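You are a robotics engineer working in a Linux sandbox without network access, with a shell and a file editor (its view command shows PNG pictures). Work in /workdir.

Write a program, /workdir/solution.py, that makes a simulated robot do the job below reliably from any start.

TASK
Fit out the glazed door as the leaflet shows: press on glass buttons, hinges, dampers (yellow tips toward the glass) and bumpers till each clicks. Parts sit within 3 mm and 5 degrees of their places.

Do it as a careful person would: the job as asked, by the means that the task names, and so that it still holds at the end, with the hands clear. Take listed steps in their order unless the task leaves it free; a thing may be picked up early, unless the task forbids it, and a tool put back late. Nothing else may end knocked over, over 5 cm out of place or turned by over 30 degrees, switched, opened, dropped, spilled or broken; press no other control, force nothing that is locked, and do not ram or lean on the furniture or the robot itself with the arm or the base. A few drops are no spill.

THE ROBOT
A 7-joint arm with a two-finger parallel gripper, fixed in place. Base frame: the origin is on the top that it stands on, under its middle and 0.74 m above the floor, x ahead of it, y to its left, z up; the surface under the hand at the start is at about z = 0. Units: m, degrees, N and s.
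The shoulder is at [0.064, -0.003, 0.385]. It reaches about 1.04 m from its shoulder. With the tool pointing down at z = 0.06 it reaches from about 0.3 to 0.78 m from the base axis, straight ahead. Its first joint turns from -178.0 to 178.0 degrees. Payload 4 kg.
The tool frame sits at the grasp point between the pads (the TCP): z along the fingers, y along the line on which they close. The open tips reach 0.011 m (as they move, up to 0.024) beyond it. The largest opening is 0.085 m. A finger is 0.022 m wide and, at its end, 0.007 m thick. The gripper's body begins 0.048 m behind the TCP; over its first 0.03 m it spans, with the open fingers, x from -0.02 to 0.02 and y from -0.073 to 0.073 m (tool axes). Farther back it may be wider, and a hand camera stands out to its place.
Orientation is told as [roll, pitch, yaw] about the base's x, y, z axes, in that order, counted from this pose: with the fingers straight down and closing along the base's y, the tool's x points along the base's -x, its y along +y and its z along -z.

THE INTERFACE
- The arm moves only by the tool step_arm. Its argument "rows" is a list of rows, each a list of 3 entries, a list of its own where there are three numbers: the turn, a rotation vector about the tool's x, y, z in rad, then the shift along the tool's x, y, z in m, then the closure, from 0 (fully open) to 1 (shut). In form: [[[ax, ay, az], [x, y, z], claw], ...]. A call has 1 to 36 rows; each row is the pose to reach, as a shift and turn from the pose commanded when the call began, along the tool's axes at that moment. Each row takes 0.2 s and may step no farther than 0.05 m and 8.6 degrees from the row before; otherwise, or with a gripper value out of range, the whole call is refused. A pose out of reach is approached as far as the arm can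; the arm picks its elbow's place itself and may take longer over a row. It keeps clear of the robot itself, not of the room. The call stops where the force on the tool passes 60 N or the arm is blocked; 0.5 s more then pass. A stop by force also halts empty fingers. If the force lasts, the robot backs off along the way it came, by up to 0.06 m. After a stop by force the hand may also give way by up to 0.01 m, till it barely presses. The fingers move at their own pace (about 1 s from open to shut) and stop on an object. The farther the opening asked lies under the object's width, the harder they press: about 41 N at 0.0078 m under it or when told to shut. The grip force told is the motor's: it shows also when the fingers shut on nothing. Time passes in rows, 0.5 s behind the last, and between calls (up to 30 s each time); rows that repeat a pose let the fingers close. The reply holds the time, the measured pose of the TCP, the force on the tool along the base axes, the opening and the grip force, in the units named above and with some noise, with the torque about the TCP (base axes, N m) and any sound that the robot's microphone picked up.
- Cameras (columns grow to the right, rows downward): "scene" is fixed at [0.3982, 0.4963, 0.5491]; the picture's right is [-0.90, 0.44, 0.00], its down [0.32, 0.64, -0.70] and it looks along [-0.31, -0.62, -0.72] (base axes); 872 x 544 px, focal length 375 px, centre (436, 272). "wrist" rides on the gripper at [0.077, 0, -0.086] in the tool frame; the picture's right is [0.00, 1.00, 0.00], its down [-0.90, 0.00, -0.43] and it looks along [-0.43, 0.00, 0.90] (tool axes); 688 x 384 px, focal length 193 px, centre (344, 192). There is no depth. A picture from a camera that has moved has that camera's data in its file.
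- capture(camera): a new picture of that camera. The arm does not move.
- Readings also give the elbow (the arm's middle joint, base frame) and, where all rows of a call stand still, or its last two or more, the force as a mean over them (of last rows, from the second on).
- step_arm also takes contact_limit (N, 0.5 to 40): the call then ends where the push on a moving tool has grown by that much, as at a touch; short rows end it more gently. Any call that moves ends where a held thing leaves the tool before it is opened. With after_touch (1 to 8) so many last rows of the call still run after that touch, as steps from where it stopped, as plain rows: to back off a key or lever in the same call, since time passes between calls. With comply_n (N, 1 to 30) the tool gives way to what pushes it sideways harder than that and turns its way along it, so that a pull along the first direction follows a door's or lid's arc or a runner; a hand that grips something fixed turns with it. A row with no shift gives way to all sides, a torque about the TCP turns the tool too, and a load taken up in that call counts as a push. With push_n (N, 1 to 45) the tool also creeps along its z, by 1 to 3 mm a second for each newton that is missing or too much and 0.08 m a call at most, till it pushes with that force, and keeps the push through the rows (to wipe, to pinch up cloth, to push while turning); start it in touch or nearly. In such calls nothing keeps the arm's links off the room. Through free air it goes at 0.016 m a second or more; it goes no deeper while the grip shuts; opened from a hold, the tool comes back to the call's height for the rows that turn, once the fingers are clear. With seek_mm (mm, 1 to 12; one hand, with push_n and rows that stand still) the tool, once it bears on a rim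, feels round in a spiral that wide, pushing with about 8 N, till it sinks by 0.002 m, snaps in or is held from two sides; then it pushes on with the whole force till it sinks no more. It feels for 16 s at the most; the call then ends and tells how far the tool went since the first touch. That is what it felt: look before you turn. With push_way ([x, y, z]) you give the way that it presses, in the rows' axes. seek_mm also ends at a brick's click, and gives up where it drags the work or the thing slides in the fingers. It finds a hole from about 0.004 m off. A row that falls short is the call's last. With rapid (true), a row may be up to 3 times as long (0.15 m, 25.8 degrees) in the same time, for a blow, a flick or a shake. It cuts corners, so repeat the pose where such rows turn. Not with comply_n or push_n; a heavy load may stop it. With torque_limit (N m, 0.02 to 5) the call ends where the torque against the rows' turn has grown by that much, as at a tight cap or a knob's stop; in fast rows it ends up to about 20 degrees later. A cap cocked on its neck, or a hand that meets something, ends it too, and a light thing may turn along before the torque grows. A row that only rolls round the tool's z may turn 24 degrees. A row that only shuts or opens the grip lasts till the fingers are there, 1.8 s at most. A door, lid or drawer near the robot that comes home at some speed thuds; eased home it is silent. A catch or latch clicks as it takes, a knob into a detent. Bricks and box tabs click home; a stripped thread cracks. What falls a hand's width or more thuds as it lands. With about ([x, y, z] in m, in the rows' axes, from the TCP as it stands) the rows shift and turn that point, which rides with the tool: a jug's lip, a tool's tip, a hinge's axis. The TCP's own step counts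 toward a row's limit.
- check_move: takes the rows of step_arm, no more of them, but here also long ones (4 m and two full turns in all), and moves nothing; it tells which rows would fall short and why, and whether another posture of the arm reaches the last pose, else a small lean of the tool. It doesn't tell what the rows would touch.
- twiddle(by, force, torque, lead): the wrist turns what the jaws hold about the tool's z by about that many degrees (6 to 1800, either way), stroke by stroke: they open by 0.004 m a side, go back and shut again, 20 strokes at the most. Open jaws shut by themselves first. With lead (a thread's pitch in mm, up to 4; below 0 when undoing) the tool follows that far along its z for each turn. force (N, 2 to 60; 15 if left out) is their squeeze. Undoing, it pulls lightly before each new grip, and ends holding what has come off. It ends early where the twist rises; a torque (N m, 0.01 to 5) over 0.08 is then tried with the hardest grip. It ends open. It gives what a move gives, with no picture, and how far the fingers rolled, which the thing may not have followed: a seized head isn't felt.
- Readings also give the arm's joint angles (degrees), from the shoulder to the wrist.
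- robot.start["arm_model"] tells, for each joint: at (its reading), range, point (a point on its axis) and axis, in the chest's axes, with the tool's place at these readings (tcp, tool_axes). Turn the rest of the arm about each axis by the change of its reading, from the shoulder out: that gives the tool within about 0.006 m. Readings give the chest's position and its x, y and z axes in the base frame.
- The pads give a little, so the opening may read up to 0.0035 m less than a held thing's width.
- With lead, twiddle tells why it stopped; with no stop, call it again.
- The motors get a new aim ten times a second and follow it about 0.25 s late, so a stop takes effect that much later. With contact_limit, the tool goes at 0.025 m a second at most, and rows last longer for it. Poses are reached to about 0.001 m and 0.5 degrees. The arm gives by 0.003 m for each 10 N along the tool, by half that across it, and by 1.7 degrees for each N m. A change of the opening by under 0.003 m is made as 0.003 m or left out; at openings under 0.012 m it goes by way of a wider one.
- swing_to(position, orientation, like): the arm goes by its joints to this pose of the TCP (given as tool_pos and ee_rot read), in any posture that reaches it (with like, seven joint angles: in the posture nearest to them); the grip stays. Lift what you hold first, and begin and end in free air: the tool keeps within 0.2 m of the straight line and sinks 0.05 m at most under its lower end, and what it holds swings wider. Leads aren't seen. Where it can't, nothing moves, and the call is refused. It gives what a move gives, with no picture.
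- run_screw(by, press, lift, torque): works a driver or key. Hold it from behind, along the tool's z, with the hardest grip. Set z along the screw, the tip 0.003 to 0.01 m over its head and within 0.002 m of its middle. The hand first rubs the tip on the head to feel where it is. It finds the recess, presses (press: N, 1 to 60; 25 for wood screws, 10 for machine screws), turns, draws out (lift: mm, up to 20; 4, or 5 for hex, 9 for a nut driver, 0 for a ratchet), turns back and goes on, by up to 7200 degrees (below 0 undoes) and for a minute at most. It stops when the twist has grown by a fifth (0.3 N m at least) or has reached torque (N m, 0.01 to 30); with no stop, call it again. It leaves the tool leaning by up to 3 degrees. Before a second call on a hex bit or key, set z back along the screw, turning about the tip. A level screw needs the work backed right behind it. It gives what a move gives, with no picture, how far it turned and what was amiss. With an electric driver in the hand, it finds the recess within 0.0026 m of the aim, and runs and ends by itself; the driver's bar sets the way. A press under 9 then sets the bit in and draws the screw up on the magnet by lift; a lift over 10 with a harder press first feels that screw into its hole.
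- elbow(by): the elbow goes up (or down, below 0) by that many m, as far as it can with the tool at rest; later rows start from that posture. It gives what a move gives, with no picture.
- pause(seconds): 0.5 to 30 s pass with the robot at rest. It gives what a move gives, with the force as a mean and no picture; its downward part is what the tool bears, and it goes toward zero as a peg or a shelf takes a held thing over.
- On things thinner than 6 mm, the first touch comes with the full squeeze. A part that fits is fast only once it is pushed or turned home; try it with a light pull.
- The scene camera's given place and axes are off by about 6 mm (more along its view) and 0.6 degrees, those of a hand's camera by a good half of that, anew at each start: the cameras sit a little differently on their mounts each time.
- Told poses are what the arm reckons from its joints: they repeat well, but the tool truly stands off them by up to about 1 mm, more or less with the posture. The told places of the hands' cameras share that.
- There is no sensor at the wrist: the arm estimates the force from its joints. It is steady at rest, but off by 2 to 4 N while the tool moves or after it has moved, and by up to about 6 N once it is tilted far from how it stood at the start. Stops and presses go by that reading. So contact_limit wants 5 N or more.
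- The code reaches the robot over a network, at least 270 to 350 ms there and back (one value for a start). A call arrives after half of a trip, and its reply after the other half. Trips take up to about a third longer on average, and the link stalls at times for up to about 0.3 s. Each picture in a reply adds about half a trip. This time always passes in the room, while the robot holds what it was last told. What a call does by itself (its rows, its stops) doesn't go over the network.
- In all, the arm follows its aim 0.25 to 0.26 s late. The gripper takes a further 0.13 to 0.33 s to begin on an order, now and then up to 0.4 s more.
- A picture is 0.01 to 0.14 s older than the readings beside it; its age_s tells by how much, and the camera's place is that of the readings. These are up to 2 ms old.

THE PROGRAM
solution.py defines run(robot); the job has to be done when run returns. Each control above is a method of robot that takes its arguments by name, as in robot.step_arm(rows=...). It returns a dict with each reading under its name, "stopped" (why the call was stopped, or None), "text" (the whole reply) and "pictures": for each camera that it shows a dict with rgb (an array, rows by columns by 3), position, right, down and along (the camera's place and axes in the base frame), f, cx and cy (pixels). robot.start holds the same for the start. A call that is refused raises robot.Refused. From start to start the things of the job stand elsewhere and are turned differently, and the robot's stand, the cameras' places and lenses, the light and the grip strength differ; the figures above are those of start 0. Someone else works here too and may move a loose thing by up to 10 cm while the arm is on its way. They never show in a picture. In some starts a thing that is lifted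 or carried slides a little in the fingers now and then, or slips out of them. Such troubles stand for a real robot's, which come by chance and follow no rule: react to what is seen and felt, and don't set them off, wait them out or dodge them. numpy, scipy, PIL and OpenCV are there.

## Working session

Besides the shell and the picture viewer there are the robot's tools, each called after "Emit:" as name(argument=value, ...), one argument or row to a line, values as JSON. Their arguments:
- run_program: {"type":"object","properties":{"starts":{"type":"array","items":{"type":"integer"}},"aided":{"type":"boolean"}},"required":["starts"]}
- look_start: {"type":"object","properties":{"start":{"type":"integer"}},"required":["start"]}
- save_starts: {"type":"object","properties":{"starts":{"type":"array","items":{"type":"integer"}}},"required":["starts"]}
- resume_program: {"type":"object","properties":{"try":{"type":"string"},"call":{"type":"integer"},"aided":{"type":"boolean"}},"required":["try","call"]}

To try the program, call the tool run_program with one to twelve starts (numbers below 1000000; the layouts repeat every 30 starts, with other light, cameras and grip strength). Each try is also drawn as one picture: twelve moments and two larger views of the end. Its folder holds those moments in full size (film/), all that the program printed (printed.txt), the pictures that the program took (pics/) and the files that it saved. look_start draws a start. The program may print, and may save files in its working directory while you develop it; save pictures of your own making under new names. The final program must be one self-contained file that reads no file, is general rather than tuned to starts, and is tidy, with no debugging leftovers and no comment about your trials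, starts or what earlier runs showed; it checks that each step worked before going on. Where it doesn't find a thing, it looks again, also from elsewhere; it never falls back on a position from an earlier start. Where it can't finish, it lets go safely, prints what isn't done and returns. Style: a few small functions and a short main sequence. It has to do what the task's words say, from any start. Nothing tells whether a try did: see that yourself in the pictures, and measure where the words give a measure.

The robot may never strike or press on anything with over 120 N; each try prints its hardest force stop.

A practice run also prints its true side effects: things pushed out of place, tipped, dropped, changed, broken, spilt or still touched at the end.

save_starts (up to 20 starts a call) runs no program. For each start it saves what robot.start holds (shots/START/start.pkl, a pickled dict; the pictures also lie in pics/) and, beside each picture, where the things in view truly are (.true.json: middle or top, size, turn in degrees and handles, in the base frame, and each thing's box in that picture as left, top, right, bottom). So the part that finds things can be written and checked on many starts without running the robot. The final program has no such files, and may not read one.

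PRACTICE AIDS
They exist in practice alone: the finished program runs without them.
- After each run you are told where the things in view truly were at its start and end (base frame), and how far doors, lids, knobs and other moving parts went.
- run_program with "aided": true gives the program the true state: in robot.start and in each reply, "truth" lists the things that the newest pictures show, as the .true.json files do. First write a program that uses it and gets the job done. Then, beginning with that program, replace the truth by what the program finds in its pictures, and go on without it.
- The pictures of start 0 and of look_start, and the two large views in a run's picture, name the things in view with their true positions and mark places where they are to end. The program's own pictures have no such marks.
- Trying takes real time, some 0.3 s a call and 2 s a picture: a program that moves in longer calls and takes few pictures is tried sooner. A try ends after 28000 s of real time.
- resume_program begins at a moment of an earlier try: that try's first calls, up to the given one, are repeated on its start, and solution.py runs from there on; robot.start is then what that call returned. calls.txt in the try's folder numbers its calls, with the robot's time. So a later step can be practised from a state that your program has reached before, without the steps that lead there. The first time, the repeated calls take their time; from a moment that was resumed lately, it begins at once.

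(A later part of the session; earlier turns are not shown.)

Emit:
run_program(
  starts=[30,32,34,36,39,43,45,49,53,54,56,58],
  aided=true,
)

```text
start 30: the program ran to its end; ended at 202 s after 122 calls; force stops 0; side effects: none; picture: runs/011_start30/film.png
truly, at the start (base frame, m): glass button middle [0.722, -0.228, 0.01], turned 151.0 degrees; glass button middle [0.725, -0.152, 0.01], turned -65.0 degrees; glass button middle [0.366, -0.253, 0.01], turned -82.0 degrees; glass button middle [0.58, -0.316, 0.01], turned -107.0 degrees; cup hinge middle [0.049, 0.295, 0.023], turned -45.0 degrees; cup hinge middle [0.003, 0.39, 0.011], turned 122.0 degrees; clip-on damper middle [0.283, 0.34, 0.01], turned -165.0 degrees; clip-on damper middle [0.172, 0.251, 0.017], turned 45.0 degrees; door bumper middle [0.643, -0.039, 0.007], turned 105.0 degrees; door bumper middle [0.729, 0.017, 0.007], turned 161.0 degrees; peg block middle [0.573, -0.17, 0.009], turned -45.0 degrees
truly, at the end (base frame, m): glass button middle [0.722, -0.228, 0.01], turned 151.0 degrees; glass button middle [0.725, -0.152, 0.01], turned -65.0 degrees; glass button middle [0.366, -0.253, 0.01], turned -82.0 degrees; cup hinge middle [0.049, 0.295, 0.023], turned -45.0 degrees; cup hinge middle [0.003, 0.39, 0.011], turned 122.0 degrees; clip-on damper middle [0.283, 0.34, 0.01], turned -165.0 degrees; clip-on damper middle [0.172, 0.251, 0.017], turned 45.0 degrees; door bumper middle [0.643, -0.039, 0.007], turned 105.0 degrees; door bumper middle [0.729, 0.017, 0.007], turned 161.0 degrees; hinge board middle [0.106, 0.297, 0.012], turned -45.0 degrees; glazed door middle [0.396, 0.113, 0.025], turned -45.0 degrees; leaflet middle [0.546, 0.374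, 0.133], turned -41.0 degrees
door 0.6322299 [0.39529179 0.11347314 0.03336156] -45.018612675833296 [ 0.0002  0.0034 -0.001  -0.0007 -0.0004  0.0047] 37 0.17660255666948838
survey -1 0.3 -0.18 a swing was refused: it found no way there; nothing moved
survey -1 0.52 -0.18 a swing was refused: it found no way there; nothing moved
42 pictures 144

start 32: the program ran to its end; ended at 220 s after 125 calls; force stops 0; side effects: none; picture: runs/011_start32/film.png
truly, at the start (base frame, m): glass button middle [0.64, -0.187, 0.01], turned -148.0 degrees; glass button middle [0.541, -0.278, 0.01], turned 153.0 degrees; glass button middle [0.393, -0.195, 0.01], turned -179.0 degrees; glass button middle [0.67, 0.072, 0.01], turned 32.0 degrees; cup hinge middle [0.045, 0.502, 0.013], turned -18.0 degrees; cup hinge middle [0.036, 0.296, 0.023], turned -46.0 degrees; clip-on damper middle [0.203, 0.442, 0.01], turned 68.0 degrees; clip-on damper middle [-0.011, 0.378, 0.018], turned -36.0 degrees; door bumper middle [0.603, 0.04, 0.007], turned -22.0 degrees; door bumper middle [0.354, -0.277, 0.007], turned 117.0 degrees; leaflet middle [0.506, 0.401, 0.133], turned -45.0 degrees; glazed door middle [0.361, 0.148, 0.025], turned -45.0 degrees; hinge board middle [0.039, 0.353, 0.012], turned -46.0 degrees
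truly, at the end (base frame, m): glass button middle [0.64, -0.187, 0.01], turned -148.0 degrees; glass button middle [0.541, -0.278, 0.01], turned 153.0 degrees; glass button middle [0.393, -0.195, 0.01], turned -179.0 degrees; glass button middle [0.67, 0.072, 0.01], turned 32.0 degrees; cup hinge middle [0.045, 0.502, 0.013], turned -18.0 degrees; cup hinge middle [0.036, 0.296, 0.023], turned -46.0 degrees; clip-on damper middle [0.203, 0.442, 0.01], turned 68.0 degrees; clip-on damper middle [-0.011, 0.378, 0.018], turned -36.0 degrees; door bumper middle [0.603, 0.04, 0.007], turned -22.0 degrees; door bumper middle [0.354, -0.277, 0.007], turned 117.0 degrees; hinge board middle [0.039, 0.353, 0.012], turned -46.0 degrees
door 0.8274796 [0.36073009 0.14859049 0.03330988] -45.013577806689796 [-0.      0.0036  0.0045  0.0034 -0.0014  0.0073] 39 0.13355580550689777
survey -1 0.3 -0.18 a swing was refused: it found no way there; nothing moved
43 pictures 160

start 34: the program ran to its end; ended at 207 s after 121 calls; force stops 0; side effects: none; picture: runs/011_start34/film.png
truly, at the start (base frame, m): glass button middle [0.198, -0.369, 0.018], turned 168.0 degrees; glass button middle [0.414, -0.377, 0.01], turned 51.0 degrees; glass button middle [0.354, -0.532, 0.01], turned 11.0 degrees; glass button middle [0.391, -0.324, 0.008], turned -114.0 degrees; cup hinge middle [0.223, 0.283, 0.023], turned -91.0 degrees; cup hinge middle [0.221, 0.205, 0.023], turned -91.0 degrees; clip-on damper middle [0.386, 0.228, 0.014], turned -12.0 degrees; clip-on damper middle [0.524, 0.239, 0.01], turned 110.0 degrees; door bumper middle [0.469, -0.524, 0.007], turned 65.0 degrees; door bumper middle [0.071, -0.35, 0.007], turned -52.0 degrees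; leaflet middle [0.663, -0.124, 0.133], turned -88.0 degrees; glazed door middle [0.36, -0.1, 0.025], turned -90.0 degrees
truly, at the end (base frame, m): glass button middle [0.198, -0.369, 0.018], turned 168.0 degrees; glass button middle [0.414, -0.377, 0.01], turned 51.0 degrees; glass button middle [0.354, -0.532, 0.01], turned 11.0 degrees; glass button middle [0.391, -0.324, 0.008], turned -114.0 degrees; cup hinge middle [0.223, 0.283, 0.023], turned -91.0 degrees; cup hinge middle [0.221, 0.205, 0.023], turned -91.0 degrees; clip-on damper middle [0.386, 0.228, 0.014], turned -12.0 degrees; clip-on damper middle [0.524, 0.239, 0.01], turned 110.0 degrees; door bumper middle [0.469, -0.524, 0.007], turned 65.0 degrees; door bumper middle [0.071, -0.35, 0.007], turned -52.0 degrees; hinge board middle [0.263, 0.243, 0.012], turned -91.0 degrees; wood glue bottle middle [0.665, 0.52, 0.093], turned -100.0 degrees; leaflet middle [0.663, -0.124, 0.133], turned -88.0 degrees; glazed door middle [0.36, -0.1, 0.025], turned -90.0 degrees
door 0.80992967 [ 0.35871612 -0.09938532  0.03270262] -90.05885099363492 [ 0.0018  0.0004  0.0068 -0.0032 -0.001   0.0014] 37 0.18157691600308998
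44 pictures 155

start 36: the program ran to its end; ended at 219 s after 128 calls; force stops 0; side effects: none; picture: runs/011_start36/film.png
truly, at the start (base frame, m): glass button middle [0.545, -0.09, 0.01], turned 124.0 degrees; glass button middle [0.68, -0.199, 0.01], turned -37.0 degrees; glass button middle [0.687, 0.025, 0.01], turned 145.0 degrees; glass button middle [0.6, -0.36, 0.01], turned -36.0 degrees; cup hinge middle [0.015, 0.394, 0.014], turned -161.0 degrees; cup hinge middle [0.202, 0.502, 0.011], turned 134.0 degrees; clip-on damper middle [0.23, 0.384, 0.01], turned -15.0 degrees; clip-on damper middle [0.193, 0.292, 0.014], turned -84.0 degrees; door bumper middle [0.36, -0.165, 0.009], turned -151.0 degrees; door bumper middle [0.353, -0.223, 0.007], turned 155.0 degrees; peg block middle [0.573, -0.17, 0.009], turned -45.0 degrees
truly, at the end (base frame, m): glass button middle [0.545, -0.09, 0.01], turned 124.0 degrees; glass button middle [0.68, -0.199, 0.01], turned -37.0 degrees; glass button middle [0.687, 0.025, 0.01], turned 145.0 degrees; glass button middle [0.6, -0.36, 0.01], turned -36.0 degrees; cup hinge middle [0.015, 0.394, 0.014], turned -161.0 degrees; cup hinge middle [0.202, 0.502, 0.011], turned 134.0 degrees; clip-on damper middle [0.23, 0.384, 0.01], turned -15.0 degrees; clip-on damper middle [0.193, 0.292, 0.014], turned -84.0 degrees; door bumper middle [0.36, -0.165, 0.009], turned -151.0 degrees; hinge board middle [0.054, 0.293, 0.012], turned -68.0 degrees; glazed door middle [0.396, 0.113, 0.025], turned -45.0 degrees; leaflet middle [0.608, 0.335, 0.133], turned -45.0 degrees
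door 0.518684 [0.39637897 0.11357034 0.03327525] -45.01036910990513 [-0.0013  0.0005  0.0003 -0.0003  0.0017 -0.0021] 38 0.14244081703074452
survey -1 0.3 -0.18 a swing was refused: it found no way there; nothing moved
43 pictures 166

start 39: the program ran to its end; ended at 225 s after 122 calls; force stops 0; side effects: none; picture: runs/011_start39/film.png
truly, at the start (base frame, m): glass button middle [0.421, -0.363, 0.01], turned 74.0 degrees; glass button middle [0.387, -0.575, 0.01], turned 79.0 degrees; glass button middle [0.072, -0.408, 0.01], turned -74.0 degrees; glass button middle [0.476, -0.49, 0.01], turned 14.0 degrees; cup hinge middle [0.148, 0.344, 0.013], turned 64.0 degrees; cup hinge middle [0.34, 0.245, 0.019], turned 86.0 degrees; clip-on damper middle [0.524, 0.2, 0.01], turned -8.0 degrees; clip-on damper middle [0.434, 0.185, 0.01], turned 149.0 degrees; door bumper middle [0.323, -0.354, 0.007], turned -118.0 degrees; door bumper middle [0.164, -0.491, 0.007], turned -174.0 degrees; glazed door middle [0.36, -0.1, 0.025], turned -90.0 degrees; hinge board middle [0.283, 0.26, 0.012], turned -99.0 degrees; leaflet middle [0.661, -0.135, 0.133], turned -88.0 degrees
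truly, at the end (base frame, m): glass button middle [0.421, -0.363, 0.01], turned 74.0 degrees; glass button middle [0.387, -0.575, 0.01], turned 79.0 degrees; glass button middle [0.072, -0.408, 0.01], turned -74.0 degrees; glass button middle [0.476, -0.49, 0.01], turned 14.0 degrees; cup hinge middle [0.148, 0.344, 0.013], turned 64.0 degrees; cup hinge middle [0.34, 0.245, 0.019], turned 86.0 degrees; clip-on damper middle [0.524, 0.2, 0.01], turned -8.0 degrees; clip-on damper middle [0.434, 0.185, 0.01], turned 149.0 degrees; door bumper middle [0.323, -0.354, 0.007], turned -118.0 degrees; door bumper middle [0.164, -0.491, 0.007], turned -174.0 degrees; hinge board middle [0.283, 0.26, 0.012], turned -99.0 degrees; glazed door middle [0.36, -0.1, 0.025], turned -90.0 degrees; leaflet middle [0.661, -0.135, 0.133], turned -88.0 degrees; wood glue bottle middle [0.665, 0.52, 0.093], turned -100.0 degrees
door 0.6875936 [ 0.36038562 -0.10021312  0.03286308] -89.98928144284403 [0.0025 0.007  0.0052 0.008  0.0038 0.0016] 38 0.12871069111812208
44 pictures 174

start 43: the program ran to its end; ended at 247 s after 132 calls; force stops 0; side effects: none; picture: runs/011_start43/film.png
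truly, at the start (base frame, m): glass button middle [0.352, -0.233, 0.01], turned -21.0 degrees; glass button middle [0.434, -0.423, 0.01], turned 111.0 degrees; glass button middle [0.406, -0.243, 0.01], turned -179.0 degrees; glass button middle [0.27, -0.222, 0.008], turned 25.0 degrees; cup hinge middle [0.212, 0.446, 0.011], turned -15.0 degrees; cup hinge middle [0.164, 0.269, 0.023], turned -78.0 degrees; clip-on damper middle [0.418, 0.478, 0.01], turned -163.0 degrees; clip-on damper middle [0.396, 0.373, 0.01], turned -45.0 degrees; door bumper middle [0.545, -0.237, 0.007], turned 85.0 degrees; door bumper middle [0.122, -0.254, 0.007], turned 41.0 degrees; hinge board middle [0.197, 0.316, 0.012], turned -78.0 degrees; glazed door middle [0.36, 0.0, 0.025], turned -90.0 degrees; wood glue bottle middle [0.665, 0.62, 0.093], turned -100.0 degrees; leaflet middle [0.654, 0.039, 0.133], turned -92.0 degrees
truly, at the end (base frame, m): glass button middle [0.352, -0.233, 0.01], turned -21.0 degrees; glass button middle [0.434, -0.423, 0.01], turned 111.0 degrees; glass button middle [0.406, -0.243, 0.01], turned -179.0 degrees; glass button middle [0.27, -0.222, 0.008], turned 25.0 degrees; cup hinge middle [0.212, 0.446, 0.011], turned -15.0 degrees; cup hinge middle [0.164, 0.269, 0.023], turned -78.0 degrees; clip-on damper middle [0.418, 0.478, 0.01], turned -163.0 degrees; clip-on damper middle [0.396, 0.373, 0.01], turned -45.0 degrees; door bumper middle [0.545, -0.237, 0.007], turned 85.0 degrees; door bumper middle [0.122, -0.254, 0.007], turned 41.0 degrees; hinge board middle [0.197, 0.316, 0.012], turned -78.0 degrees; wood glue bottle middle [0.665, 0.62, 0.093], turned -100.0 degrees; glazed door middle [0.36, 0.0, 0.025], turned -90.0 degrees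; leaflet middle [0.654, 0.039, 0.133], turned -92.0 degrees
door 0.35227323 [0.36013153 0.00063092 0.03345207] -90.01431001302105 [-0.0007  0.0024  0.0096  0.0017  0.0069  0.0016] 40 0.16342833463233017
44 pictures 178

start 45: the program ran to its end; ended at 200 s after 123 calls; force stops 0; side effects: none; picture: runs/011_start45/film.png
truly, at the start (base frame, m): glass button middle [0.514, -0.483, 0.01], turned 154.0 degrees; glass button middle [0.363, -0.639, 0.01], turned -22.0 degrees; glass button middle [0.396, -0.522, 0.01], turned -147.0 degrees; glass button middle [0.051, -0.478, 0.01], turned 148.0 degrees; cup hinge middle [0.191, 0.274, 0.011], turned 16.0 degrees; cup hinge middle [0.297, 0.064, 0.02], turned -13.0 degrees; clip-on damper middle [0.46, 0.204, 0.01], turned -26.0 degrees; clip-on damper middle [0.435, 0.138, 0.01], turned -120.0 degrees; door bumper middle [0.215, -0.428, 0.007], turned -42.0 degrees; door bumper middle [0.19, -0.671, 0.007], turned 28.0 degrees; glazed door middle [0.31, -0.2, 0.025], turned -90.0 degrees; leaflet middle [0.593, -0.134, 0.133], turned -89.0 degrees; peg block middle [0.235, -0.525, 0.009], turned -90.0 degrees
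truly, at the end (base frame, m): glass button middle [0.514, -0.483, 0.01], turned 154.0 degrees; glass button middle [0.051, -0.478, 0.01], turned 148.0 degrees; cup hinge middle [0.191, 0.274, 0.011], turned 16.0 degrees; cup hinge middle [0.297, 0.064, 0.02], turned -13.0 degrees; clip-on damper middle [0.46, 0.204, 0.01], turned -26.0 degrees; clip-on damper middle [0.435, 0.138, 0.01], turned -120.0 degrees; hinge board middle [0.235, 0.135, 0.012], turned -90.0 degrees; leaflet middle [0.593, -0.134, 0.133], turned -89.0 degrees; wood glue bottle middle [0.615, 0.42, 0.093], turned -100.0 degrees; glazed door middle [0.31, -0.2, 0.025], turned -90.0 degrees
door 0.80301386 [ 0.30992897 -0.20045872  0.03356551] -90.02298075842106 [-0.0021 -0.0004  0.0025 -0.0048  0.0034  0.0033] 39 0.11458229801120753
44 pictures 154

start 49: the program ran to its end; ended at 196 s after 118 calls; force stops 0; side effects: none; picture: runs/011_start49/film.png
truly, at the start (base frame, m): glass button middle [0.31, -0.514, 0.01], turned -90.0 degrees; glass button middle [0.452, -0.504, 0.01], turned 154.0 degrees; glass button middle [0.406, -0.45, 0.018], turned 68.0 degrees; glass button middle [0.148, -0.329, 0.01], turned 163.0 degrees; cup hinge middle [0.161, 0.377, 0.011], turned -89.0 degrees; cup hinge middle [0.392, 0.174, 0.017], turned 66.0 degrees; clip-on damper middle [0.337, 0.307, 0.014], turned -2.0 degrees; clip-on damper middle [0.504, 0.219, 0.01], turned -173.0 degrees; leaflet middle [0.649, -0.122, 0.133], turned -91.0 degrees; glazed door middle [0.36, -0.1, 0.025], turned -90.0 degrees
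truly, at the end (base frame, m): glass button middle [0.31, -0.514, 0.01], turned -90.0 degrees; glass button middle [0.406, -0.45, 0.018], turned 68.0 degrees; glass button middle [0.148, -0.329, 0.01], turned 163.0 degrees; cup hinge middle [0.161, 0.377, 0.011], turned -89.0 degrees; cup hinge middle [0.392, 0.174, 0.017], turned 66.0 degrees; clip-on damper middle [0.337, 0.307, 0.014], turned -2.0 degrees; clip-on damper middle [0.504, 0.219, 0.01], turned -173.0 degrees; hinge board middle [0.296, 0.218, 0.012], turned -87.0 degrees; wood glue bottle middle [0.665, 0.52, 0.093], turned -100.0 degrees; glazed door middle [0.36, -0.1, 0.025], turned -90.0 degrees; leaflet middle [0.649, -0.122, 0.133], turned -91.0 degrees
door 0.1877837 [ 0.3590988  -0.09969091  0.03314182] -90.07254116201803 [ 0.0021  0.0009 -0.0074 -0.004  -0.0013  0.0026] 39 0.12123950536627492
44 pictures 146

start 53: the program ran to its end; ended at 211 s after 119 calls; force stops 0; side effects: none; picture: runs/011_start53/film.png
truly, at the start (base frame, m): glass button middle [0.472, -0.08, 0.01], turned 27.0 degrees; glass button middle [0.639, -0.197, 0.01], turned 152.0 degrees; glass button middle [0.402, -0.289, 0.01], turned 108.0 degrees; glass button middle [0.399, -0.223, 0.01], turned -52.0 degrees; cup hinge middle [0.018, 0.303, 0.023], turned -44.0 degrees; cup hinge middle [0.161, 0.311, 0.019], turned 134.0 degrees; clip-on damper middle [0.149, 0.407, 0.014], turned -37.0 degrees; clip-on damper middle [-0.067, 0.401, 0.01], turned -153.0 degrees; door bumper middle [0.625, -0.055, 0.007], turned -104.0 degrees; glazed door middle [0.361, 0.149, 0.025], turned -45.0 degrees; peg block middle [0.537, -0.134, 0.009], turned -45.0 degrees; leaflet middle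 [0.533, 0.387, 0.133], turned -47.0 degrees
truly, at the end (base frame, m): glass button middle [0.472, -0.08, 0.01], turned 27.0 degrees; glass button middle [0.639, -0.197, 0.01], turned 152.0 degrees; glass button middle [0.402, -0.289, 0.01], turned 108.0 degrees; glass button middle [0.399, -0.223, 0.01], turned -52.0 degrees; cup hinge middle [0.018, 0.303, 0.023], turned -44.0 degrees; cup hinge middle [0.161, 0.311, 0.019], turned 134.0 degrees; clip-on damper middle [0.149, 0.407, 0.014], turned -37.0 degrees; clip-on damper middle [-0.067, 0.401, 0.01], turned -153.0 degrees; door bumper middle [0.625, -0.055, 0.007], turned -104.0 degrees; hinge board middle [0.075, 0.305, 0.012], turned -44.0 degrees
  results = [sum_labels(input * grids[dir].astype(float), labels, index) / normalizer
door 0.7128464 [0.36049242 0.14812783 0.03282426] -44.80295200129203 [ 0.0009 -0.0031  0.0035  0.0014 -0.0028 -0.0079] 35 0.44548089755216497
survey -1 0.3 -0.18 a swing was refused: it found no way there; nothing moved
43 pictures 152

start 54: the program ran to its end; ended at 217 s after 130 calls; force stops 0; side effects: none; picture: runs/011_start54/film.png
truly, at the start (base frame, m): glass button middle [0.108, -0.476, 0.01], turned 117.0 degrees; glass button middle [0.362, -0.484, 0.01], turned 134.0 degrees; glass button middle [0.463, -0.529, 0.01], turned 121.0 degrees; glass button middle [0.225, -0.484, 0.01], turned -150.0 degrees; cup hinge middle [0.329, 0.269, 0.011], turned -153.0 degrees; cup hinge middle [0.318, 0.013, 0.013], turned 129.0 degrees; clip-on damper middle [0.374, 0.162, 0.018], turned -159.0 degrees; clip-on damper middle [0.466, 0.045, 0.01], turned 77.0 degrees; door bumper middle [0.317, -0.478, 0.007], turned -65.0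 degrees; door bumper middle [0.45, -0.58, 0.007], turned -116.0 degrees; peg block middle [0.285, -0.575, 0.009], turned -90.0 degrees; glazed door middle [0.36, -0.25, 0.025], turned -90.0 degrees
truly, at the end (base frame, m): glass button middle [0.108, -0.476, 0.01], turned 117.0 degrees; glass button middle [0.362, -0.484, 0.01], turned 134.0 degrees; glass button middle [0.463, -0.529, 0.01], turned 121.0 degrees; glass button middle [0.225, -0.484, 0.01], turned -150.0 degrees; cup hinge middle [0.329, 0.269, 0.011], turned -153.0 degrees; cup hinge middle [0.318, 0.013, 0.013], turned 129.0 degrees; clip-on damper middle [0.374, 0.162, 0.018], turned -159.0 degrees; clip-on damper middle [0.466, 0.045, 0.01], turned 77.0 degrees; hinge board middle [0.285, 0.085, 0.012], turned -90.0 degrees; leaflet middle [0.648, -0.185, 0.133], turned -87.0 degrees; glazed door middle [0.36, -0.25, 0.025], turned -90.0 degrees; wood glue bottle middle [0.665, 0.37, 0.093], turned -100.0 degrees
door 0.40279987 [ 0.36095492 -0.24967597  0.03361412] -89.92630427851698 [-0.0035  0.0003  0.0019 -0.0046  0.0074 -0.001 ] 38 0.2778021739953344
44 pictures 165

start 56: the program ran to its end; ended at 222 s after 127 calls; force stops 0; side effects: none; picture: runs/011_start56/film.png
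truly, at the start (base frame, m): glass button middle [0.38, -0.139, 0.01], turned 168.0 degrees; glass button middle [0.063, -0.173, 0.01], turned -22.0 degrees; glass button middle [0.357, -0.348, 0.01], turned 143.0 degrees; glass button middle [0.491, -0.162, 0.01], turned 47.0 degrees; cup hinge middle [0.173, 0.548, 0.011], turned 96.0 degrees; cup hinge middle [0.252, 0.371, 0.023], turned -88.0 degrees; clip-on damper middle [0.351, 0.501, 0.014], turned -44.0 degrees; clip-on damper middle [0.377, 0.561, 0.01], turned 101.0 degrees; door bumper middle [0.269, -0.145, 0.007], turned 63.0 degrees; door bumper middle [0.376, -0.267, 0.006], turned 21.0 degrees; hinge board middle [0.292, 0.411, 0.012], turned -88.0 degrees; glazed door middle [0.36, 0.1, 0.025], turned -90.0 degrees
truly, at the end (base frame, m): glass button middle [0.38, -0.139, 0.01], turned 168.0 degrees; glass button middle [0.063, -0.173, 0.01], turned -22.0 degrees; glass button middle [0.357, -0.348, 0.01], turned 143.0 degrees; glass button middle [0.491, -0.162, 0.01], turned 47.0 degrees; cup hinge middle [0.173, 0.548, 0.011], turned 96.0 degrees; cup hinge middle [0.252, 0.371, 0.023], turned -88.0 degrees; clip-on damper middle [0.351, 0.501, 0.014], turned -44.0 degrees; clip-on damper middle [0.377, 0.561, 0.01], turned 101.0 degrees; door bumper middle [0.269, -0.145, 0.007], turned 63.0 degrees; door bumper middle [0.376, -0.267, 0.006], turned 21.0 degrees; hinge board middle [0.292, 0.411, 0.012], turned -88.0 degrees; wood glue bottle middle [0.665, 0.72, 0.093], turned -100.0 degrees
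door 0.82523704 [0.36089201 0.10024395 0.03319077] -90.01493083047336 [ 0.0021  0.0002 -0.0001  0.0006  0.0042  0.002 ] 31 0.14095525579435686
44 pictures 152

start 58: the program ran to its end; ended at 215 s after 126 calls; force stops 0; side effects: none; picture: runs/011_start58/film.png
truly, at the start (base frame, m): glass button middle [0.034, -0.426, 0.01], turned 153.0 degrees; glass button middle [0.157, -0.679, 0.01], turned 11.0 degrees; glass button middle [0.024, -0.521, 0.01], turned -66.0 degrees; glass button middle [0.274, -0.498, 0.01], turned 177.0 degrees; cup hinge middle [0.194, 0.226, 0.011], turned -102.0 degrees; cup hinge middle [0.194, 0.046, 0.023], turned -90.0 degrees; clip-on damper middle [0.358, 0.139, 0.015], turned -57.0 degrees; clip-on damper middle [0.327, 0.016, 0.018], turned 49.0 degrees; door bumper middle [0.357, -0.552, 0.007], turned 169.0 degrees; door bumper middle [0.315, -0.588, 0.007], turned -143.0 degrees; peg block middle [0.161, -0.578, 0.009], turned -91.0 degrees
truly, at the end (base frame, m): glass button middle [0.034, -0.426, 0.01], turned 153.0 degrees; glass button middle [0.157, -0.679, 0.01], turned 11.0 degrees; glass button middle [0.024, -0.521, 0.01], turned -66.0 degrees; glass button middle [0.274, -0.498, 0.01], turned 177.0 degrees; cup hinge middle [0.194, 0.226, 0.011], turned -102.0 degrees; cup hinge middle [0.194, 0.046, 0.023], turned -90.0 degrees; clip-on damper middle [0.358, 0.139, 0.015], turned -57.0 degrees; clip-on damper middle [0.327, 0.016, 0.018], turned 49.0 degrees; door bumper middle [0.357, -0.552, 0.007], turned 169.0 degrees; door bumper middle [0.315, -0.588, 0.007], turned -143.0 degrees; hinge board middle [0.235, 0.085, 0.012], turned -90.0 degrees; glazed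 door middle [0.31, -0.25, 0.025], turned -90.0 degrees; leaflet middle [0.593, -0.216, 0.133], turned -89.0 degrees; wood glue bottle middle [0.615, 0.37, 0.093], turned -100.0 degrees
door 0.7723683 [ 0.31030816 -0.25020858  0.03324648] -89.99848753260324 [-0.0004  0.0012 -0.0006 -0.0028  0.0063 -0.0007] 40 0.20425170996822353
44 pictures 154
```

```bash
cd /workdir; ls; wc -l src/*; cat src/a_geom.py src/b_arm.py
```

```text
ba.py
cal1.npy
cal17.npy
collect.py
crop.py
dev.py
lib0.py
m.py
m2.py
mont.py
pics
runs
shots
solution.py
src
start0
t.py
v
vis0.py
   93 src/a_geom.py
  193 src/b_arm.py
  146 src/c_view.py
   58 src/e_look.py
  490 total
"""Fits out a glazed door: glass buttons, cup hinges, dampers and bumpers, in the leaflet's order.

Lengths are in metres, poses are 4 x 4 matrices, and the hand's pose is that of its fingertips.
"""
from collections import namedtuple
from itertools import product

import cv2
import numpy as np
from scipy import ndimage
from scipy.optimize import least_squares
from scipy.spatial.transform import Rotation

MM = 0.001
UP = np.array([0.0, 0.0, 1.0])


class Trouble(Exception):
    """A step that did not work out."""


# ---------------------------------------------------------------- geometry

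def shift(*xyz):
    xyz = np.stack(np.broadcast_arrays(*xyz), -1) if len(xyz) == 3 else np.asarray(xyz[0], float)
    pose = np.tile(np.eye(4), xyz.shape[:-1] + (1, 1))
    pose[..., :3, 3] = xyz
    return pose


def spin(vector):
    vector = np.asarray(vector, float)
    pose = shift(np.zeros_like(vector))
    pose[..., :3, :3] = Rotation.from_rotvec(vector.reshape(-1, 3)).as_matrix().reshape(vector.shape + (3,))
    return pose


def turn(axis, degrees):
    return spin(np.radians(degrees)[..., None] * np.eye(3)["xyz".index(axis)])


def nudge(step):
    """The pose of a shift and a rotation vector, six numbers in all."""
    return shift(step[..., :3]) @ spin(step[..., 3:])


def inverse(pose):
    return np.linalg.inv(pose)


def origin(pose):
    return pose[..., :3, 3]


def carry(pose, points):
    return points @ np.swapaxes(pose[..., :3, :3], -1, -2) + pose[..., None, :3, 3]


def unit(vector):
    return vector / np.maximum(np.linalg.norm(vector, axis=-1, keepdims=True), 1e-12)


def distance(a, b):
    return np.linalg.norm(np.subtract(a, b), axis=-1)


def angle(a, b):
    return np.degrees(np.arccos(np.clip((unit(a) * unit(b)).sum(-1), -1, 1)))


def grid(*axes):
    return [a.ravel() for a in np.meshgrid(*axes, indexing="ij")]


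def combine(first, second):
    return (first.reshape(-1, 1, 4, 4) @ second.reshape(1, -1, 4, 4)).reshape(-1, 4, 4)


def box(x, y, z, frame=np.eye(4)):
    """A solid block from its spans in millimetres, as its middle's pose and its half sizes."""
    spans = np.array([x, y, z]) * MM
    return frame @ shift(spans.mean(1)), np.abs(spans[:, 1] - spans[:, 0]) / 2


def clearance(centres, radii, boxes):
    """The least gap between each set of balls and the boxes; below zero where they overlap."""
    least = np.full(centres.shape[:-2], np.inf)
    for pose, half in boxes:
        out = np.abs((centres - origin(pose)) @ pose[:3, :3]) - half
        gap = np.linalg.norm(np.maximum(out, 0), axis=-1) + np.minimum(out.max(-1), 0) - radii
        least = np.minimum(least, gap.min(-1))
    return least


# ---------------------------------------------------------------- the arm

TCP_TO_TIP = 0.024
WRIST_TO_TIP = 0.3335
OPEN = 0.085
DOWN = np.diag([-1.0, 1.0, -1.0, 1.0])
PLATE = box((-102, 123), (-131, 217), (70, 103))
FOOT = [box((-85, 85), (-36, 36), (0, 70), shift(0.06, 0, 0) @ turn("z", a)) for a in (0, 45, 90, 135)]
POST = [box((-28, 28), (-12, 12), (100, 1500), shift(-0.056, 0.17, 0) @ turn("z", a)) for a in (0, 45, 90, 135)]
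COLUMN = box((10, 110), (-50, 50), (100, 430))
STAND = [PLATE] + FOOT + POST


def hand_balls(opening):
    """Balls that wrap the fingers, the gripper's body and its fittings, with a margin on all but the pads."""
    half = opening / 2 / MM
    back = max(0.0, opening / MM - 30) ** 2 / 230
    balls = [(x, side * (half + y), -z - back, 1) for side in (-1, 1) for x in (-10, 0, 10)
             for y in (1, 6.5) for z in (1, 9, 18, 28, 38)]
    balls += [(x, side * y, z, r) for side in (-1, 1) for x in (-8, 8) for y, z, r in
              ((half + 11, -48 - back, 12), (half + 20, -64, 14), (0.25 * half + 48, -86, 15), (22, -92, 16), (45, -108, 15))]
    balls += [(0, 0, z, 44) for z in (-145, -175, -205, -235, -265)] + [(0, 0, -300, 56), (0, 0, -335, 60)]
    balls += [(81, 0, -130, 27), (55, 0, -140, 18)] + [(62, y, -181, 25) for y in (-30, 0, 30)]
    balls += [(-45, y, z, 18) for y in (-12, 12) for z in (-122, -143)]
    balls = np.array(balls) * MM
    return balls[:, :3], balls[:, 3]


class Arm:
    """Kinematics, clearance checks and the robot's moves."""

    def __init__(self, robot):
        self.robot, self.closure, self.heard = robot, 0.0, []
        model, chest = robot.start["arm_model"], np.array(robot.start["chest position"])
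        self.axes, self.pivots = unit(np.array(model["axis"])), np.array(model["point"]) + chest
        self.tool = shift(np.array(model["tcp"]) + chest)
        self.tool[:3, :3] = Rotation.from_matrix(np.array(model["tool_axes"]).T).as_matrix()
        links = self.links(-np.array(model["at"]))
        self.tool = links[6] @ self.tool @ shift(0, 0, TCP_TO_TIP)
        self.pivots = carry(links, self.pivots[:, None])[:, 0]
        self.axes = (links[:, :3, :3] @ self.axes[..., None])[..., 0]
        self.limits = np.array(model["range"])
        self.note(robot.start)

    def note(self, reply):
        self.reply, self.joints = reply, np.array(reply["joint angles"])
        turned = spin(Rotation.from_euler("xyz", reply["ee_rot"], degrees=True).as_rotvec())
        self.pose = shift(reply["tool_pos"]) @ turned @ DOWN @ shift(0, 0, TCP_TO_TIP)
        self.width, self.force = reply["grip_width"], np.array(reply["force"])
        if reply.get("heard"):
            self.heard.append(str(reply["heard"]))
        return reply

    def links(self, joints):
        pose, poses = np.eye(4), []
        for k in range(joints.shape[-1]):
            step = spin(np.radians(joints[..., k, None]) * self.axes[k])
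            step[..., :3, 3] = self.pivots[k] - step[..., :3, :3] @ self.pivots[k]
            pose = pose @ step
            poses.append(pose)
        return np.stack(poses, -3)

    def skeleton(self, joints):
        """The links' poses and the places of the shoulder, the elbow and the wrist."""
        links = self.links(joints)
        points = np.array([self.pivots[1], self.pivots[3], origin(self.tool @ shift(0, 0, -WRIST_TO_TIP))])
        return links, carry(links[..., [0, 2, 3], :, :], points[:, None])[..., 0, :]

    def solve(self, poses, swivel, flipped):
        """Joint angles for each pose with the given elbow swivel and wrist side, and their room to the limits."""
        wrist = origin(poses @ shift(0, 0, -WRIST_TO_TIP))
        reach = wrist - self.pivots[1]
        joints = np.zeros(wrist.shape[:-1] + (4,)) + (0, 35, 0, 100)
        joints[..., 2] = swivel
        joints[..., 0] = np.degrees(np.arctan2(reach[..., 1], reach[..., 0])) + 0.6 * joints[..., 2]
        for _ in range(9):
            links, points = self.skeleton(joints)
            axes = (links[..., [0, 1, 3], :3, :3] @ self.axes[[0, 1, 3], :, None])[..., 0]
            rates = np.cross(axes, points[..., 2:, :] - carry(links, self.pivots[:4, None])[..., [0, 1, 3], 0, :])
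            miss = wrist - points[..., 2, :]
            step = np.linalg.solve(rates @ np.swapaxes(rates, -1, -2) + 1e-4 * np.eye(3), rates @ miss[..., None])
            joints[..., [0, 1, 3]] += np.clip(np.degrees(step[..., 0]), -25, 25)
        rest = (inverse(links[..., 3, :, :]) @ poses @ inverse(self.tool))[..., :3, :3]
        side = np.where(flipped, -1, 1) * np.ones(rest.shape[:-2])
        sense = np.sign(self.axes[[4, 5, 6], [2, 1, 2]])
        side = side * sense[1]
        hand = np.stack([np.arctan2(side * rest[..., 1, 2], side * rest[..., 0, 2]),
                         side * np.arccos(np.clip(rest[..., 2, 2], -1, 1)),
                         np.arctan2(side * rest[..., 2, 1], -side * rest[..., 2, 0])], -1)
        joints = np.concatenate([joints, np.degrees(hand) * sense], -1)
        room = np.minimum(joints - self.limits[:, 0], self.limits[:, 1] - joints) - (8, 4, 8, 2, 15, 6, 12)
        return joints, np.where(np.linalg.norm(miss, axis=-1) < 2 * MM, room.min(-1), -90)

    def arm_gap(self, joints, boxes):
        points = self.skeleton(joints[..., :4])[1]
        along = np.linspace(0.2, 1, 7)[:, None]
        centres = [points[..., k:k + 1, :] * (1 - along) + points[..., k + 1:k + 2, :] * along for k in (0, 1)]
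        return clearance(np.concatenate(centres, -2), 0.065, boxes + STAND)

    def hand_gap(self, poses, opening, boxes):
        centres, radii = hand_balls(opening)
        return clearance(carry(poses, centres), radii, boxes + STAND + [COLUMN])

    def postures(self, paths, boxes):
        """For each path of hand poses: the best joint angles to begin it with, and their cost (inf if none do)."""
        swivel, flipped = grid([-60, -30, 0, 30, 60], [False, True])
        poses = np.repeat(paths[:, None], len(swivel), 1)
        joints, room = self.solve(poses, swivel[:, None], flipped[:, None])
        jumps = np.abs(np.diff(joints, axis=2)).max((2, 3), initial=0)
        first = joints[:, :, 0]
        cost = (np.abs(swivel) / 60 + np.abs(first[..., 4]) / 90 + np.abs(first - self.joints).max(-1) / 200
                + np.clip(1 - np.abs(joints[..., 5]).min(-1) / 20, 0, 1) + np.clip(1 - room.min(-1) / 8, 0, 1))
        good = (room.min(-1) > 0) & (jumps < 70)
        good[good] = self.arm_gap(joints[good], boxes).min(-1) > 0
        cost[~good] = np.inf
        best = cost.argmin(1)
        return first[np.arange(len(paths)), best], cost.min(1)

    def choose(self, paths, costs, opening, boxes):
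        """The cheapest of the paths that the hand and the arm can follow: its index and its first joint angles."""
        order, best = np.argsort(costs), (np.inf, None, None)
        for chunk in np.array_split(order, max(1, len(order) // 100)):
            if not len(chunk) or costs[chunk[0]] >= best[0]:
                break
            chunk = chunk[self.hand_gap(paths[chunk], opening, boxes).min(-1) > 0]
            if len(chunk):
                joints, effort = self.postures(paths[chunk], boxes)
                k = np.argmin(costs[chunk] + effort)
                best = min(best, (costs[chunk[k]] + effort[k], chunk[k], joints[k]), key=lambda entry: entry[0])
        if best[1] is None:
            raise Trouble("no clear way for the arm")
        return best[1:]

    def route(self, goal, boxes):
        """Joint angles to pass on the way to the goal, rising as far as is needed to keep clear."""
        start, gaps = self.joints, []
        for rise, fold in product((0, 8, 16, 28, 42, 60), (0, 1)):
            lift = np.array([0, -rise, 0, -fold * rise / 2, 0, 0, 0])
            corners = [start, 0.95 * start + 0.05 * goal + lift, 0.05 * start + 0.95 * goal + lift, goal]
            corners = np.clip(corners, *self.limits.T) if rise else np.array([start, goal])
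            steps = np.concatenate([np.linspace(a, b, 3 + int(np.abs(b - a).max() / 3))
                                    for a, b in zip(corners, corners[1:])])
            poses = self.links(steps)[:, 6] @ self.tool
            gap = np.minimum(self.hand_gap(poses, self.width, boxes), self.arm_gap(steps, boxes) + 0.03)
            gone = np.minimum(distance(origin(poses), origin(poses[0])), distance(origin(poses), origin(poses[-1])))
            wanted = np.minimum(0.05, min(gap[0], gap[-1]) - 0.004 + 0.3 * gone)
            gaps.append(((gap - wanted).min(), gap.min(), corners))
            if gaps[-1][0] >= 0:
                break
        _, gap, corners = max(gaps, key=lambda entry: entry[0])
        if gap < min(0, self.hand_gap(self.pose, self.width, boxes)) - 0.004:
            raise Trouble("no clear route")
        return np.concatenate([np.linspace(a, b, 2 + int(np.abs(b - a).max() / 70))[1:]
                               for a, b in zip(corners, corners[1:])])

    def travel(self, pose, joints, boxes):
        stops = self.route(joints, boxes)
        for stop, target in zip(stops, [*(self.links(stops[:-1])[:, 6] @ self.tool), pose]):
            tcp = target @ shift(0, 0, -TCP_TO_TIP)
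            angles = Rotation.from_matrix((tcp @ DOWN)[:3, :3]).as_euler("xyz", degrees=True)
            try:
                self.note(self.robot.swing_to(position=origin(tcp).tolist(), orientation=angles.tolist(), like=stop.tolist()))
            except self.robot.Refused as refusal:
                raise Trouble(f"a swing was refused: {refusal}") from None
            if distance(origin(self.pose), origin(target)) > 0.01:
                raise Trouble("a swing fell short")

    def move(self, pose, pace=0.03, rest=1, **options):
        """Moves the fingertips along a straight line; tells whether they got there."""
        to_tcp = shift(0, 0, -TCP_TO_TIP)
        step = inverse(self.pose) @ pose
        twist = Rotation.from_matrix(step[:3, :3]).as_rotvec()
        count = int(min(30, 1 + max(np.linalg.norm(origin(step)) / pace, np.degrees(np.linalg.norm(twist)) / 6)))
        rows = []
        for part in [*np.linspace(0, 1, count + 1)[1:], *[1.0] * rest]:
            tcp = inverse(to_tcp) @ nudge(np.r_[origin(step), twist] * part) @ to_tcp
            rows.append([(twist * part).tolist(), origin(tcp).tolist(), self.closure])
        self.note(self.robot.step_arm(rows=rows, **options))
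        return not self.reply["stopped"] and distance(origin(self.pose), origin(pose)) < 0.003

    def settle(self, pose):
        for _ in range(3):
            if distance(origin(self.pose), origin(pose)) > 0.3 * MM:
                self.move(pose)

    def stay(self, rows=1, **options):
        return self.note(self.robot.step_arm(rows=[[[0, 0, 0], [0, 0, 0], self.closure]] * rows, **options))

    def grip(self, opening):
        self.closure = float(np.clip(1 - opening / OPEN, 0, 1))
        self.stay()
```

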